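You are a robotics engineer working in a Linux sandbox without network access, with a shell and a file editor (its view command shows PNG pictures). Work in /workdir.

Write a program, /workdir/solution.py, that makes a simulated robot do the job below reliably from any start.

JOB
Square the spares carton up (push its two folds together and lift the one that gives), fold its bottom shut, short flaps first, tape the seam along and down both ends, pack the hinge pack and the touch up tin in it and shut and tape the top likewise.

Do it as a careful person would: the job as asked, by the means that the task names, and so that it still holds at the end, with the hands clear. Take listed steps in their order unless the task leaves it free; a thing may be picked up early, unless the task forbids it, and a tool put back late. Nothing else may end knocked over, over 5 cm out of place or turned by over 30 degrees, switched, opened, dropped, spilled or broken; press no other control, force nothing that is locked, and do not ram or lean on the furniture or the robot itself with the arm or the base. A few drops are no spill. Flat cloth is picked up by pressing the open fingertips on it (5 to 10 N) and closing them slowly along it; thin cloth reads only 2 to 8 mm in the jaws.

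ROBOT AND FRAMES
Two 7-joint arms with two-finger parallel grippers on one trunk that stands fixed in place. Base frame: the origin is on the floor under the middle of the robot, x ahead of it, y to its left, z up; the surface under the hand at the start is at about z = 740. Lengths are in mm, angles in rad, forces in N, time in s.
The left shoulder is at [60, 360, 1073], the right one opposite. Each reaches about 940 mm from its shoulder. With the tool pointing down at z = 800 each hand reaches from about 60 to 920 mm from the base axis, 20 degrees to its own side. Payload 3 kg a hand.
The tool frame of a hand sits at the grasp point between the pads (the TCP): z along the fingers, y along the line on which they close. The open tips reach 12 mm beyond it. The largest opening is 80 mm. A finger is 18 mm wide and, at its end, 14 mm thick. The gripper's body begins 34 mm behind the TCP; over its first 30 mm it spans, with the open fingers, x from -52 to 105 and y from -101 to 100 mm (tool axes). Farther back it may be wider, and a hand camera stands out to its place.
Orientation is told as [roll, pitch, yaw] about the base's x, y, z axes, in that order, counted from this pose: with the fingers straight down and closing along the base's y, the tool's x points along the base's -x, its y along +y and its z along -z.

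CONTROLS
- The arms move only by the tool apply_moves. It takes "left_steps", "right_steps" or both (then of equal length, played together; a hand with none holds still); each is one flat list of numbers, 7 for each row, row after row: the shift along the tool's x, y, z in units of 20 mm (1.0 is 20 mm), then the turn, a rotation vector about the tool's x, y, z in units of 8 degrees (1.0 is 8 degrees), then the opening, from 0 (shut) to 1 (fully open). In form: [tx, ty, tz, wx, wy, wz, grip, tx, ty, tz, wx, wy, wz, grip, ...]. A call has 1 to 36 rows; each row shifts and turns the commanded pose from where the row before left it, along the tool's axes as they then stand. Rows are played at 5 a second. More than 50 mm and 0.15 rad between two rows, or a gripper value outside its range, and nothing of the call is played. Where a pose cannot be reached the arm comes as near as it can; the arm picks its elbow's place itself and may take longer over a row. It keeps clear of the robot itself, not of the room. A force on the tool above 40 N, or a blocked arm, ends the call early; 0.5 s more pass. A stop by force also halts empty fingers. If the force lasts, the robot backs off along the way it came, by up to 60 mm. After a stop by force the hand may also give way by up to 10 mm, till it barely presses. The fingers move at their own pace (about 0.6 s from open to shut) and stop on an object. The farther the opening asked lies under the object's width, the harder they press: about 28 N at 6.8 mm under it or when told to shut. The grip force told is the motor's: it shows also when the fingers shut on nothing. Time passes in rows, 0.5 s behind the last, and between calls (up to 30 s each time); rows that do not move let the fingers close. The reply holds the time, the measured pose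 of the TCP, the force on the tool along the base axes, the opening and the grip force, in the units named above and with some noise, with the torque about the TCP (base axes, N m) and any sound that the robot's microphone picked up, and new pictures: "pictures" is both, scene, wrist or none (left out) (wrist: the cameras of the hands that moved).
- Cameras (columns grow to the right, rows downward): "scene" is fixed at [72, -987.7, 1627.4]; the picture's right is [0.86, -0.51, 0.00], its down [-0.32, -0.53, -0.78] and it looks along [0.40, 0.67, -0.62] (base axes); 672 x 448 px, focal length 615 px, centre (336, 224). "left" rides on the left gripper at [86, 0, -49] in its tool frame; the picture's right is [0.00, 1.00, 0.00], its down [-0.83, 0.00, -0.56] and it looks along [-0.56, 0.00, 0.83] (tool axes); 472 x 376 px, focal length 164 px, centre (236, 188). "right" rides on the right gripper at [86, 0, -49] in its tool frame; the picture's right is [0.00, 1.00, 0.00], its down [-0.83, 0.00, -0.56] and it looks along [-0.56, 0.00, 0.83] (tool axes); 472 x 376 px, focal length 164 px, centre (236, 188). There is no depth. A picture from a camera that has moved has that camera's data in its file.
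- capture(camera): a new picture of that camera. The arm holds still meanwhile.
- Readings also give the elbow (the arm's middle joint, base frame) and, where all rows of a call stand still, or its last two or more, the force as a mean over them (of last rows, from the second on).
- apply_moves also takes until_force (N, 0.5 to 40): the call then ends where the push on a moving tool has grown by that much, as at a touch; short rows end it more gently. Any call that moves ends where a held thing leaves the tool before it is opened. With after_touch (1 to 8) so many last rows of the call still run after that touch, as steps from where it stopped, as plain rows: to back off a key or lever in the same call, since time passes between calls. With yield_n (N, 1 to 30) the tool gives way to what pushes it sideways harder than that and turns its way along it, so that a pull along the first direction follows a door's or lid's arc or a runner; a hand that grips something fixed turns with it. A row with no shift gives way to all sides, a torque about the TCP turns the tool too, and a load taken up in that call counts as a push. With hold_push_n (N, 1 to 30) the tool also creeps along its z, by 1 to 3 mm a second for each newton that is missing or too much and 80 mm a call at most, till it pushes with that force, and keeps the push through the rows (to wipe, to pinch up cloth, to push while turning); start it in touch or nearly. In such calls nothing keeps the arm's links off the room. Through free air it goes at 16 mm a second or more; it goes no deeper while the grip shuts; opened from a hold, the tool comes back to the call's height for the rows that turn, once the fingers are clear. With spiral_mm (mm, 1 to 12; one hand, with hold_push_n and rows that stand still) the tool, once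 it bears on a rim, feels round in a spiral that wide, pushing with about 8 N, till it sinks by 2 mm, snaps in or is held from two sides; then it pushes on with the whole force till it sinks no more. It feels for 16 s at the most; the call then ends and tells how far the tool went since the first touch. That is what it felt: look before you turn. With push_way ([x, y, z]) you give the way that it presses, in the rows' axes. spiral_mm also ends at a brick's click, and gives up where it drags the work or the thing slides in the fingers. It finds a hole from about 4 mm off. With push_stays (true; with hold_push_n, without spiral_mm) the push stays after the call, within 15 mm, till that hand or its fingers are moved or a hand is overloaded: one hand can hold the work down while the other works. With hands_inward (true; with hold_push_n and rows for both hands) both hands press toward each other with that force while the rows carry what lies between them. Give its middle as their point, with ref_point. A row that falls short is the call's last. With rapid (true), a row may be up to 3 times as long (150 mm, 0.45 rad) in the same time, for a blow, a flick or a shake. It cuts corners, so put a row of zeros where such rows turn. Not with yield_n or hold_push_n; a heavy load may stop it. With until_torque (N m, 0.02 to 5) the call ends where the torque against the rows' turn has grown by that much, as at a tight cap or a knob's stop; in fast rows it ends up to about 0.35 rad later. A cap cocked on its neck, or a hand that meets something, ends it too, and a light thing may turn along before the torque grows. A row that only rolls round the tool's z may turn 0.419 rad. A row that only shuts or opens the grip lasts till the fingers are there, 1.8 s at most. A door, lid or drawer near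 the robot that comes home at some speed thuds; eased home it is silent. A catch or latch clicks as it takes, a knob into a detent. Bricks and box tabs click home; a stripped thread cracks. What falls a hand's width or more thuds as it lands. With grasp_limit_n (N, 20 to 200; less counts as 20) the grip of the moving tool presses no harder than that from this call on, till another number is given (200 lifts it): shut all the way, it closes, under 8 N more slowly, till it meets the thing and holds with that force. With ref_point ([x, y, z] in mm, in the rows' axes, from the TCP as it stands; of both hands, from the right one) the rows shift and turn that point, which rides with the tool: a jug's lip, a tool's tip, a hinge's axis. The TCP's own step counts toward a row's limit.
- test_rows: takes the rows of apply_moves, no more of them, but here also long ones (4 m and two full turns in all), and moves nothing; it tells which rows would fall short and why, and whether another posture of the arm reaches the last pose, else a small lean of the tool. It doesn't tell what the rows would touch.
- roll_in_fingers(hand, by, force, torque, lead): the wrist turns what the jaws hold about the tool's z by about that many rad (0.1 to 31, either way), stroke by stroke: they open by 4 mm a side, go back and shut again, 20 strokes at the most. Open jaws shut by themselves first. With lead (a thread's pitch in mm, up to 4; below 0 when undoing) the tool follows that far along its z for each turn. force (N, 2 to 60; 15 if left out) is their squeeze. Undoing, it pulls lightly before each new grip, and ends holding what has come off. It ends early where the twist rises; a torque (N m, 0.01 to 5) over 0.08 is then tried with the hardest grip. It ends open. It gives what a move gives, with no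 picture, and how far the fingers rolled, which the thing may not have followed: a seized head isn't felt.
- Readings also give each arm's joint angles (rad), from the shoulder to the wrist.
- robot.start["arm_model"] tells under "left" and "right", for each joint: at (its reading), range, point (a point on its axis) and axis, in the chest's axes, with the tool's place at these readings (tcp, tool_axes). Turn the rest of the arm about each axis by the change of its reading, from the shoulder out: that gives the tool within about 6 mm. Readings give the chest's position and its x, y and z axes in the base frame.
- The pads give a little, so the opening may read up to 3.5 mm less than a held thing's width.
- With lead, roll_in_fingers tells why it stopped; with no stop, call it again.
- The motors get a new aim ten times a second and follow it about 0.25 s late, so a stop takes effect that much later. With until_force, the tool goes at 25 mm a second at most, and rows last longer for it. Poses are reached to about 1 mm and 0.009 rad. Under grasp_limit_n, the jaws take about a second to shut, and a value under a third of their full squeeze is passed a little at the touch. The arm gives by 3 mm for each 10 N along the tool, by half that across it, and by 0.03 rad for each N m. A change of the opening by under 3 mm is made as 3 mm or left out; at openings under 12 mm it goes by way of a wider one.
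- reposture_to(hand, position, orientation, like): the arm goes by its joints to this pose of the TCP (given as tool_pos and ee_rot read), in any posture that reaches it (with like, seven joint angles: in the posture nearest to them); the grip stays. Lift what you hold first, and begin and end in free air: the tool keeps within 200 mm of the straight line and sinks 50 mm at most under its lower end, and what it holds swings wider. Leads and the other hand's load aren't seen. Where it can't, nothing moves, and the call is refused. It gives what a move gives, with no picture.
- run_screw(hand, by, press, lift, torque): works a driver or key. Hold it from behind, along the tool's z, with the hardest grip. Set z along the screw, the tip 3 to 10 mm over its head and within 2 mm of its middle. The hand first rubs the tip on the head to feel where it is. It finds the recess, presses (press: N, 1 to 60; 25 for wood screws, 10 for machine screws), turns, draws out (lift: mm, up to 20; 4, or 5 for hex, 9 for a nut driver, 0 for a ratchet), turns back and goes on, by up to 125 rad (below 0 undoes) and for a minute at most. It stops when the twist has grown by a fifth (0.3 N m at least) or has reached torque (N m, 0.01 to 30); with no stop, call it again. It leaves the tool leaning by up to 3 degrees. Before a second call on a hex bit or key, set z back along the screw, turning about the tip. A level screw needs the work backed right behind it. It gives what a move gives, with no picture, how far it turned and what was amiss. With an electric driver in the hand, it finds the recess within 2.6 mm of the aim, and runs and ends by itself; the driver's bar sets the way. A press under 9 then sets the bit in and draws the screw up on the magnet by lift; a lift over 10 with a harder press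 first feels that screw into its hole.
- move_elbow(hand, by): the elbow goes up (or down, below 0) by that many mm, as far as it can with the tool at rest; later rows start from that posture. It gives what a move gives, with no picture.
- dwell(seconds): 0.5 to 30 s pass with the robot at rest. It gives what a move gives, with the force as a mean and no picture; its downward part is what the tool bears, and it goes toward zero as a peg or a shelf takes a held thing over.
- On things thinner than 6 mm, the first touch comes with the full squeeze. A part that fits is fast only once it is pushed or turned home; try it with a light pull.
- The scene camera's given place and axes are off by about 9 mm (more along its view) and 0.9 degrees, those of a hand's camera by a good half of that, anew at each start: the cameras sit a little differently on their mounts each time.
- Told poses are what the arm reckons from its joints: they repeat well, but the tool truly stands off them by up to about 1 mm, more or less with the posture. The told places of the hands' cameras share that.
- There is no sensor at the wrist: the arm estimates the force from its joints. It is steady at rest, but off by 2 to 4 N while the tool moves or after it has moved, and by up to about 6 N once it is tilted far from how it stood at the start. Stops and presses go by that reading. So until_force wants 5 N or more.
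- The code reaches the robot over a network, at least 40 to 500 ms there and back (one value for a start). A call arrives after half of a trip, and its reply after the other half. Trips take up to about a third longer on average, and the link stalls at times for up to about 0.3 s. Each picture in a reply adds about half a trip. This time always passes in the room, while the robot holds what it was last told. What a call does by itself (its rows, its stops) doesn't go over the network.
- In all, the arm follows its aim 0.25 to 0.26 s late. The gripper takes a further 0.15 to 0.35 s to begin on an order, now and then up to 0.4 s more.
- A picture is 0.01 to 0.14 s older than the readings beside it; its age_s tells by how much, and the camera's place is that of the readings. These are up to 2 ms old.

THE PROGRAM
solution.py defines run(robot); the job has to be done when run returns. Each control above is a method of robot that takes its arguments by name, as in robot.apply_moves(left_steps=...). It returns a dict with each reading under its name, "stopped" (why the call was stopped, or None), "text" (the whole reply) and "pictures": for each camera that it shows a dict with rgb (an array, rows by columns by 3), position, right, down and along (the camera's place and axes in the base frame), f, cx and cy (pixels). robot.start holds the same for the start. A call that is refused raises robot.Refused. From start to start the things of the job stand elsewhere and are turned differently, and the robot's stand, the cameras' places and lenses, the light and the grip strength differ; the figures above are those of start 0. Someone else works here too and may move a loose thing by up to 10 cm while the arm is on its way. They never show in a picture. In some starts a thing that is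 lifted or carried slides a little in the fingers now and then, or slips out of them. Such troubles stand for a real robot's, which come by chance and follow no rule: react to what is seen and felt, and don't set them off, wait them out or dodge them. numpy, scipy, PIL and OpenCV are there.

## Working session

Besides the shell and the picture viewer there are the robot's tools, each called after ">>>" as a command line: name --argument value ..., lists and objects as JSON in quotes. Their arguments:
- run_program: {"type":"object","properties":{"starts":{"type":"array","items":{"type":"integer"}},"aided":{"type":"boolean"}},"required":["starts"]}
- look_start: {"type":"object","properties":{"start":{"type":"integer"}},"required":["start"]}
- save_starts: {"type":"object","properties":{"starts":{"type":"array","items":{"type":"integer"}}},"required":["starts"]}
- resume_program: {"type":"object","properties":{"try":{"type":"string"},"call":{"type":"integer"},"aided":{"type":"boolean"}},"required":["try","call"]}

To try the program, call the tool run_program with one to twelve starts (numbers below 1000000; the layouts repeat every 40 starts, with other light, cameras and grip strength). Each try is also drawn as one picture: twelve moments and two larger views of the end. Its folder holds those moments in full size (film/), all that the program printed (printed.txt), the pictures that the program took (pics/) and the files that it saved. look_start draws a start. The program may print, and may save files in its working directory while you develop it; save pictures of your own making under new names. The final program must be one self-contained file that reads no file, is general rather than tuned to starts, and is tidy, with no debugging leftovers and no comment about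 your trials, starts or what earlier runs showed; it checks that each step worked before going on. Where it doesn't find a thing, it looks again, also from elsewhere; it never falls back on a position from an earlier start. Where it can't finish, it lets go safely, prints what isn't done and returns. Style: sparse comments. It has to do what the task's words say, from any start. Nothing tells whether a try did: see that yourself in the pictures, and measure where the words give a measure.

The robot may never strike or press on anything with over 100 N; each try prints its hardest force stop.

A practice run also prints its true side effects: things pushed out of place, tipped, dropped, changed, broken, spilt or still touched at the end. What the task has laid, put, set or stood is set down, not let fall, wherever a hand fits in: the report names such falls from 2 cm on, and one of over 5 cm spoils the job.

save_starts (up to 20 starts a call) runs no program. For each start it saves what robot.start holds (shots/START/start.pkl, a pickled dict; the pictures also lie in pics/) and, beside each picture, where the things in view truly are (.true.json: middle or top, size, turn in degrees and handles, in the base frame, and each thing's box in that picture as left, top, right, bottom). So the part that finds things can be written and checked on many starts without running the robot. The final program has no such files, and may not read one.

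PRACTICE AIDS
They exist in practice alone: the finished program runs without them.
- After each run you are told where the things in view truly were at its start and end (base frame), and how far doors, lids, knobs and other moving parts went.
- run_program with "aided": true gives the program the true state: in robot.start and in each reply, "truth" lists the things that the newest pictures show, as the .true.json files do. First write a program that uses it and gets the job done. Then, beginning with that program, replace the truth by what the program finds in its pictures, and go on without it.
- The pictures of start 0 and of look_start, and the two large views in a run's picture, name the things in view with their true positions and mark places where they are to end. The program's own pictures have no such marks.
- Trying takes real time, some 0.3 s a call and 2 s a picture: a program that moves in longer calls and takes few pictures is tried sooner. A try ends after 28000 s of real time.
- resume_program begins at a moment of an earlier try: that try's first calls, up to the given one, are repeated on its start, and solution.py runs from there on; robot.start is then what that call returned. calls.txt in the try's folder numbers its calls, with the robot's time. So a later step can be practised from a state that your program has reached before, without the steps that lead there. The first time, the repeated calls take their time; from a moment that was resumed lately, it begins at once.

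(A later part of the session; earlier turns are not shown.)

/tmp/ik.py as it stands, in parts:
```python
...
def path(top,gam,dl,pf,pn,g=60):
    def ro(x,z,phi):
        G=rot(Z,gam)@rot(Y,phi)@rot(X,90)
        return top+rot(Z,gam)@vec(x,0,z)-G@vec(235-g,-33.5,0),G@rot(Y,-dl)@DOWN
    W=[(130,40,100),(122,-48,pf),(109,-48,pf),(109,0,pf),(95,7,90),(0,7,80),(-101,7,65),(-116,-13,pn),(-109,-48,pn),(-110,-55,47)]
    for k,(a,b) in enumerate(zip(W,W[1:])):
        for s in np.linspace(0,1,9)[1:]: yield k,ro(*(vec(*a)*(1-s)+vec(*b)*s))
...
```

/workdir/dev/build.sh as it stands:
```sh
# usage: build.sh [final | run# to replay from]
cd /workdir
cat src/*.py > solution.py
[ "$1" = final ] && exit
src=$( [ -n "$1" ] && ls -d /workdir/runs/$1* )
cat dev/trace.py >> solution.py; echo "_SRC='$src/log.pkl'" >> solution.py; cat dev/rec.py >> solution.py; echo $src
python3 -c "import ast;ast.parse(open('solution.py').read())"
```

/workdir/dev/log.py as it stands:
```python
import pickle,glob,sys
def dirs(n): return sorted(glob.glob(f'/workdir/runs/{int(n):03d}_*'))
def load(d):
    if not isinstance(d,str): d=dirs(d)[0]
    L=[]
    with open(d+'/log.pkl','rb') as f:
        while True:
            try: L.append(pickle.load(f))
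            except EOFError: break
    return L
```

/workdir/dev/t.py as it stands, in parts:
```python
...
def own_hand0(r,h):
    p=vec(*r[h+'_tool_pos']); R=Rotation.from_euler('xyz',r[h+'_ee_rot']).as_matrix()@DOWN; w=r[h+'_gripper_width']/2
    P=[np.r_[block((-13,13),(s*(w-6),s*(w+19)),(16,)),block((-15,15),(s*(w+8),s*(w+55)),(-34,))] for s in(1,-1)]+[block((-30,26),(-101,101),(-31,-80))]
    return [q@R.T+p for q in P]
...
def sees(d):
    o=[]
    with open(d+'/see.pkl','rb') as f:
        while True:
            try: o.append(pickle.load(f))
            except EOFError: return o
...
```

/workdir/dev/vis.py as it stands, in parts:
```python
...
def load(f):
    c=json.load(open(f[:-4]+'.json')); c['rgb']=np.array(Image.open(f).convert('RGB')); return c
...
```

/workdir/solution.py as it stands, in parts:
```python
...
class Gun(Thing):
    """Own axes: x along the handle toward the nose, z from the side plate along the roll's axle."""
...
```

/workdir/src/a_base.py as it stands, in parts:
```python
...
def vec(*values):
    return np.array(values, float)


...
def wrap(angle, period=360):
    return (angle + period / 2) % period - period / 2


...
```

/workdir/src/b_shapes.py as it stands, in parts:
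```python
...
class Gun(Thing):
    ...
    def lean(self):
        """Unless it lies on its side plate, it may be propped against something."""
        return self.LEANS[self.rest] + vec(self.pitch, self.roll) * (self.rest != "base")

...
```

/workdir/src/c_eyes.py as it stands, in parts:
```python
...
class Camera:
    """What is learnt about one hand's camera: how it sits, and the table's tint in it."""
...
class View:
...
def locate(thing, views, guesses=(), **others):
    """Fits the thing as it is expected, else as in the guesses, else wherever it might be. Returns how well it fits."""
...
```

```bash
cd /workdir; cat dev/fallen.py; ls runs/*/log.pkl | wc -l; ls runs/*/see.pkl | wc -l; nproc; cat dev/data.py | head -40
```

```text
# state of an untraced run, rebuilt from its pictures: python3 dev/fallen.py RUN -> /workdir/v/RUN.pkl
exec(open('/workdir/dev/t.py').read())
import json,os
def pview(f,cams):
    j=json.load(open(f[:-3]+'json')); j['rgb']=cv2.imread(f)[...,::-1]; h=f.split('_')[-1][:-4]
    A=np.array([j['right'],j['down'],j['along']]); B=np.array([[0,1,0],[-.829,0,-.559],[-.559,0,.829]]); R=Rotation.from_matrix(A.T@B).as_matrix(); p=j['position']-R@vec(86,0,-49)
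    r={h+'_tool_pos':p,h+'_ee_rot':Rotation.from_matrix(R@DOWN).as_euler('xyz'),h+'_gripper_width':80}
    return View(cams[h],j,own_hand0(r,h))
def pics(run): return [f for f in sorted(glob.glob(f'/workdir/runs/{run}/pics/*.png')) if 'scene' not in f and '/000_' not in f]
if __name__=='__main__':
  for run in sys.argv[1:]:
    j=Job.__new__(Job); j.cameras={h:Camera() for h in HANDS}; j.carton,j.pack,j.tin,j.gun=Carton(),hinge_pack(),touch_up_tin(),Gun()
    j.find_things([pview(f,j.cameras) for f in pics(run)[:10]])
    pickle.dump(dict(cams={h:vars(c) for h,c in j.cameras.items()},bench=j.site.bench,gun=(j.gun.x,j.gun.y,j.gun.yaw)),open(f'/workdir/v/{run}.pkl','wb')); print(run,j.site.bench,j.gun.at(),j.gun.yaw)
92
114
2
import sys; sys.path.insert(0,'/workdir/dev')
from log import *; from lib0 import *; from vis import save,proj,rect
def truth(L):
    T={}
    for n,r,kw in L:
        if isinstance(r,dict):
            for t in r.get('truth',[]): T[t['name']]=t
    return T
def poses(T):
    o={}
    t=T['spares carton inside']; o['flat']=np.r_[(A(*t['top'])+rot(Z,t['yaw'])@A(70,42,0))[:2],t['yaw']]
    for k,n in(('pack','hinge pack'),('tin','touch up tin')): o[k]=np.r_[T[n]['centre'][:2],T[n]['yaw']]
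    t=T['blue tape gun']; o['gun']=np.r_[t['handles'][0][:2],t['yaw']]
    return o
def views(L): return [(h,r) for n,r,kw in L if isinstance(r,dict) for h in('left','right') if h in r.get('pictures',{})]
```

```bash
cd /workdir; cat > dev/research.py <<'E'
# re-run the recorded searches for the gun with the present code
exec(open('/workdir/dev/t.py').read())
import os
def lean_clipped(self): return self.LEANS[self.rest] + np.clip(vec(self.pitch, self.roll),-25,25) * (self.rest != "base")
lean0=Gun.lean
for d in sorted(glob.glob('/workdir/runs/0[4-7]*'))[int(sys.argv[1])::2]:
    if not(os.path.exists(d+'/log.pkl') and os.path.exists(d+'/see.pkl')): continue
    try: S=[s for s in sees(d) if 'gun' in s['after']['name'] and s['who'].startswith('search') and len(s['cams'])==2 and 'rest' in s['after']]
    except Exception as e: continue
    if not S: continue
    L=load(d)
    for s in S:
        try:
            V=[]
            for n,cv in zip((s['n']-1,s['n']),s['cams']):
                c=Camera(); vars(c).update(cv); r=L[n][1]; V.append(View(c,r['pictures']['right'],own_hand0(r,'right')))
        except Exception as e: print(d,'skip',e); continue
        a=s['after']; o=f"{d[14:]} {s['n']} was {a['rest']} q{s['q']:.2f} [{a['x']:.0f} {a['y']:.0f} {wrap(a['yaw']):.0f}]"
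        for f in (lean0,lean_clipped):
            Gun.lean=f; g=Gun(); b=s['before']; g.x,g.y,g.yaw,g.z=b['x'],b['y'],b['yaw'],b['z']; g.rest=b['rest'] if b['rest'] in g.rests else 'base'
            G=[{"rest":rest,"z":z,"pitch":0,"roll":0} for rest in g.rests for z in(0,7)]
            q=locate(g,V,G,**g.PROPPED); o+=f" | {g.rest} q{q:.2f} [{g.x:.0f} {g.y:.0f} {wrap(g.yaw):.0f}] {np.round(g.lean())}"
        print(o,flush=True)
E
(python3 dev/research.py 0 > v/r0.txt 2>&1 &) ; timeout 560 python3 dev/research.py 1 > v/r1.txt 2>&1; sleep 5; cat v/r0.txt v/r1.txt
```

```text
056_start40 16 was belly q0.68 [663 -463 -18] | belly q0.67 [664 -463 -18] [-8. 89.] | belly q0.67 [664 -463 -18] [-8. 89.]
056_start40 26 was face q0.86 [649 -388 -36] | face q0.88 [648 -390 -36] [  -1. -176.] | face q0.88 [648 -390 -36] [  -1. -176.]
056_start40 36 was face q0.29 [743 -507 -36] | rim q0.50 [635 -488 -25] [ 25. -98.] | face q0.49 [743 -507 -36] [  -4. -180.]
056_start40 45 was face q0.29 [743 -507 -36] | face q0.49 [743 -507 -36] [  -4. -180.] | face q0.49 [743 -507 -36] [  -4. -180.]
066_start10 113 was base q0.91 [747 -117 -167] | base q0.91 [747 -117 -167] [0. 0.] | base q0.91 [747 -117 -167] [0. 0.]
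066_start10 136 was base q0.87 [978 -420 152] | base q0.87 [978 -420 152] [0. 0.] | base q0.87 [978 -420 152] [0. 0.]
066_start10 149 was base q0.87 [961 -469 143] | base q0.87 [961 -469 143] [0. 0.] | base q0.87 [961 -469 143] [0. 0.]
066_start10 161 was base q0.84 [939 -490 136] | base q0.83 [939 -490 136] [0. 0.] | base q0.83 [939 -490 136] [0. 0.]
066_start10 173 was base q0.86 [921 -502 131] | base q0.85 [921 -502 131] [0. 0.] | base q0.85 [921 -502 131] [0. 0.]
066_start10 186 was base q0.90 [902 -514 125] | base q0.90 [902 -514 125] [0. 0.] | base q0.90 [902 -514 125] [0. 0.]
075_start196 3 was base q0.88 [887 -60 131] | base q0.88 [887 -60 131] [0. 0.] | base q0.88 [887 -60 131] [0. 0.]
075_start196 20 was base q0.89 [824 -327 132] | base q0.89 [824 -327 132] [0. 0.] | base q0.89 [824 -327 132] [0. 0.]
075_start196 33 was base q0.82 [585 -260 -30] | base q0.82 [585 -260 -30] [0. 0.] | base q0.82 [585 -260 -30] [0. 0.]
077_start10 3 was base q0.69 [747 -117 -167] | base q0.69 [747 -117 -167] [0. 0.] | base q0.69 [747 -117 -167] [0. 0.]
077_start10 26 was base q0.80 [635 -426 -30] | base q0.80 [635 -426 -30] [0. 0.] | base q0.80 [635 -426 -30] [0. 0.]
049_start15 266 was base q0.90 [872 -345 -105] | base q0.90 [872 -345 -105] [0. 0.] | base q0.90 [872 -345 -105] [0. 0.]
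051_start30 139 was base q0.91 [764 -388 -65] | base q0.91 [764 -388 -65] [0. 0.] | base q0.91 [764 -388 -65] [0. 0.]
051_start30 145 was base q0.69 [765 -388 -64] | base q0.79 [765 -388 -64] [0. 0.] | base q0.79 [765 -388 -64] [0. 0.]
051_start30 151 was base q0.70 [765 -388 -64] | base q0.79 [765 -388 -64] [0. 0.] | base q0.79 [765 -388 -64] [0. 0.]
051_start30 157 was base q0.71 [765 -388 -64] | base q0.78 [765 -388 -64] [0. 0.] | base q0.78 [765 -388 -64] [0. 0.]
051_start30 163 was base q0.69 [765 -388 -64] | base q0.76 [765 -388 -64] [0. 0.] | base q0.76 [765 -388 -64] [0. 0.]
053_start30 128 was base q0.00 [713 -444 9] | poised q0.74 [727 -286 -60] [-20. -90.] | rim q0.74 [728 -285 -61] [-22. -90.]
054_start30 128 was rim q0.77 [725 -288 -59] | poised q0.75 [727 -285 -60] [-20. -90.] | rim q0.73 [728 -285 -61] [-22. -89.]
054_start30 140 was face q0.50 [628 -554 34] | face q0.81 [624 -552 33] [  -2. -185.] | face q0.81 [624 -552 33] [  -2. -185.]
054_start30 170 was face q0.69 [614 -356 -15] | face q0.85 [614 -348 -20] [  -6. -178.] | face q0.85 [614 -348 -20] [  -6. -178.]
054_start30 199 was rim q0.78 [611 -377 -58] | rim q0.71 [612 -376 -59] [-23. -89.] | rim q0.71 [612 -376 -59] [-23. -89.]
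056_start21 16 was base q0.19 [669 -249 10] | rim q0.60 [906 -281 168] [  13. -100.] | poised q0.58 [906 -281 168] [  13. -100.]
065_start40 126 was base q0.87 [633 -479 -30] | base q0.87 [633 -479 -30] [0. 0.] | base q0.87 [633 -479 -30] [0. 0.]
066_start23 100 was base q0.85 [993 -106 114] | base q0.85 [993 -106 114] [0. 0.] | base q0.85 [993 -106 114] [0. 0.]
066_start23 107 was base q0.87 [994 -106 113] | base q0.87 [994 -106 113] [0. 0.] | base q0.87 [994 -106 113] [0. 0.]
066_start23 114 was base q0.88 [994 -106 113] | base q0.88 [994 -106 113] [0. 0.] | base q0.88 [994 -106 113] [0. 0.]
066_start23 121 was base q0.89 [994 -106 114] | base q0.89 [994 -106 114] [0. 0.] | base q0.89 [994 -106 114] [0. 0.]
066_start23 128 was base q0.87 [994 -106 113] | base q0.87 [994 -106 113] [0. 0.] | base q0.87 [994 -106 113] [0. 0.]
066_start23 135 was base q0.87 [994 -106 114] | base q0.87 [994 -106 114] [0. 0.] | base q0.87 [994 -106 114] [0. 0.]
066_start32 99 was base q0.69 [799 17 -121] | base q0.66 [799 17 -121] [0. 0.] | base q0.66 [799 17 -121] [0. 0.]
066_start32 117 was base q0.61 [666 -82 -55] | base q0.61 [666 -78 -54] [0. 0.] | base q0.61 [666 -78 -54] [0. 0.]
066_start32 129 was base q0.86 [621 -275 -30] | base q0.86 [621 -275 -30] [0. 0.] | base q0.86 [621 -275 -30] [0. 0.]
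066_start7 107 was base q0.91 [931 -126 92] | base q0.91 [931 -126 92] [0. 0.] | base q0.91 [931 -126 92] [0. 0.]
066_start7 115 was base q0.86 [931 -126 92] | base q0.86 [931 -126 92] [0. 0.] | base q0.86 [931 -126 92] [0. 0.]
066_start7 123 was base q0.86 [931 -126 92] | base q0.86 [931 -126 92] [0. 0.] | base q0.86 [931 -126 92] [0. 0.]
066_start7 131 was base q0.91 [931 -126 92] | base q0.91 [931 -126 92] [0. 0.] | base q0.91 [931 -126 92] [0. 0.]
066_start7 139 was base q0.88 [931 -126 92] | base q0.88 [931 -126 92] [0. 0.] | base q0.88 [931 -126 92] [0. 0.]
066_start7 147 was base q0.90 [931 -126 92] | base q0.90 [931 -126 92] [0. 0.] | base q0.90 [931 -126 92] [0. 0.]
076_start187 3 was rim q0.64 [930 -106 170] | rim q0.66 [930 -106 170] [ 18. -86.] | poised q0.59 [923 -106 169] [ 23. -91.]
076_start187 22 was rim q0.57 [624 -519 89] | rim q0.57 [624 -519 89] [-22. -89.] | rim q0.57 [624 -519 89] [-22. -89.]
076_start187 35 was base q0.81 [617 -323 -51] | base q0.81 [617 -323 -51] [0. 0.] | base q0.81 [617 -323 -51] [0. 0.]
078_start21 3 was face q0.77 [852 -234 156] | face q0.77 [852 -234 156] [  -3. -180.] | face q0.77 [852 -234 156] [  -3. -180.]
078_start21 23 was face q0.87 [636 -428 105] | face q0.83 [635 -428 105] [  -3. -183.] | face q0.83 [635 -428 105] [  -3. -183.]
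078_start21 36 was rim q0.65 [600 -225 -29] | poised q0.65 [600 -225 -29] [ 30. -91.] | poised q0.65 [600 -225 -29] [ 30. -91.]
078_start21 50 was base q0.86 [599 -188 -64] | base q0.86 [599 -188 -64] [0. 0.] | base q0.86 [599 -188 -64] [0. 0.]
```

```bash
cd /workdir; N=2 python3 dev/mock.py | head -1; sh dev/build.sh final; cp solution.py keep/v079.py; rm -rf keep/src079; cp -r src keep/src079; python3 -m pyflakes solution.py 2>&1 | head; grep -n "_pk\|_ST\|development" solution.py; tail -3 solution.py; ls runs | sed 's/.*_start//' | sort -n | uniq | tr '\n' ' '
```

```text
049_start15 289 {'views': 711, 'pick': 711, 'set_aside': 706, 'turn_seam_ahead': 712} The carton is packed, and shut and taped at both ends.
python3.13: No module named pyflakes
        with contextlib.suppress(Trouble, robot.Refused):
            job.arms.back_off(HANDS)
        print(f"Stopped, as {trouble}. Still to do: {', '.join(job.left_to_do()) or 'nothing'}.")
1 2 3 4 5 6 7 8 9 10 11 12 13 14 15 16 17 18 19 20 21 22 23 24 25 26 27 28 29 30 31 32 33 34 35 36 37 40 43 47 56 58 61 71 72 73 74 76 78 101 103 104 110 115 118 119 120 130 135 137 139 160 161 162 163 164 165 166 167 168 169 170 171 172 173 174 175 176 177 178 179 180 181 182 183 184 185 186 187 188 189 190 191 192 193 194 195 196 197 198 199 201 202 203 204 205 206 207 208 209 211 212 213 
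```

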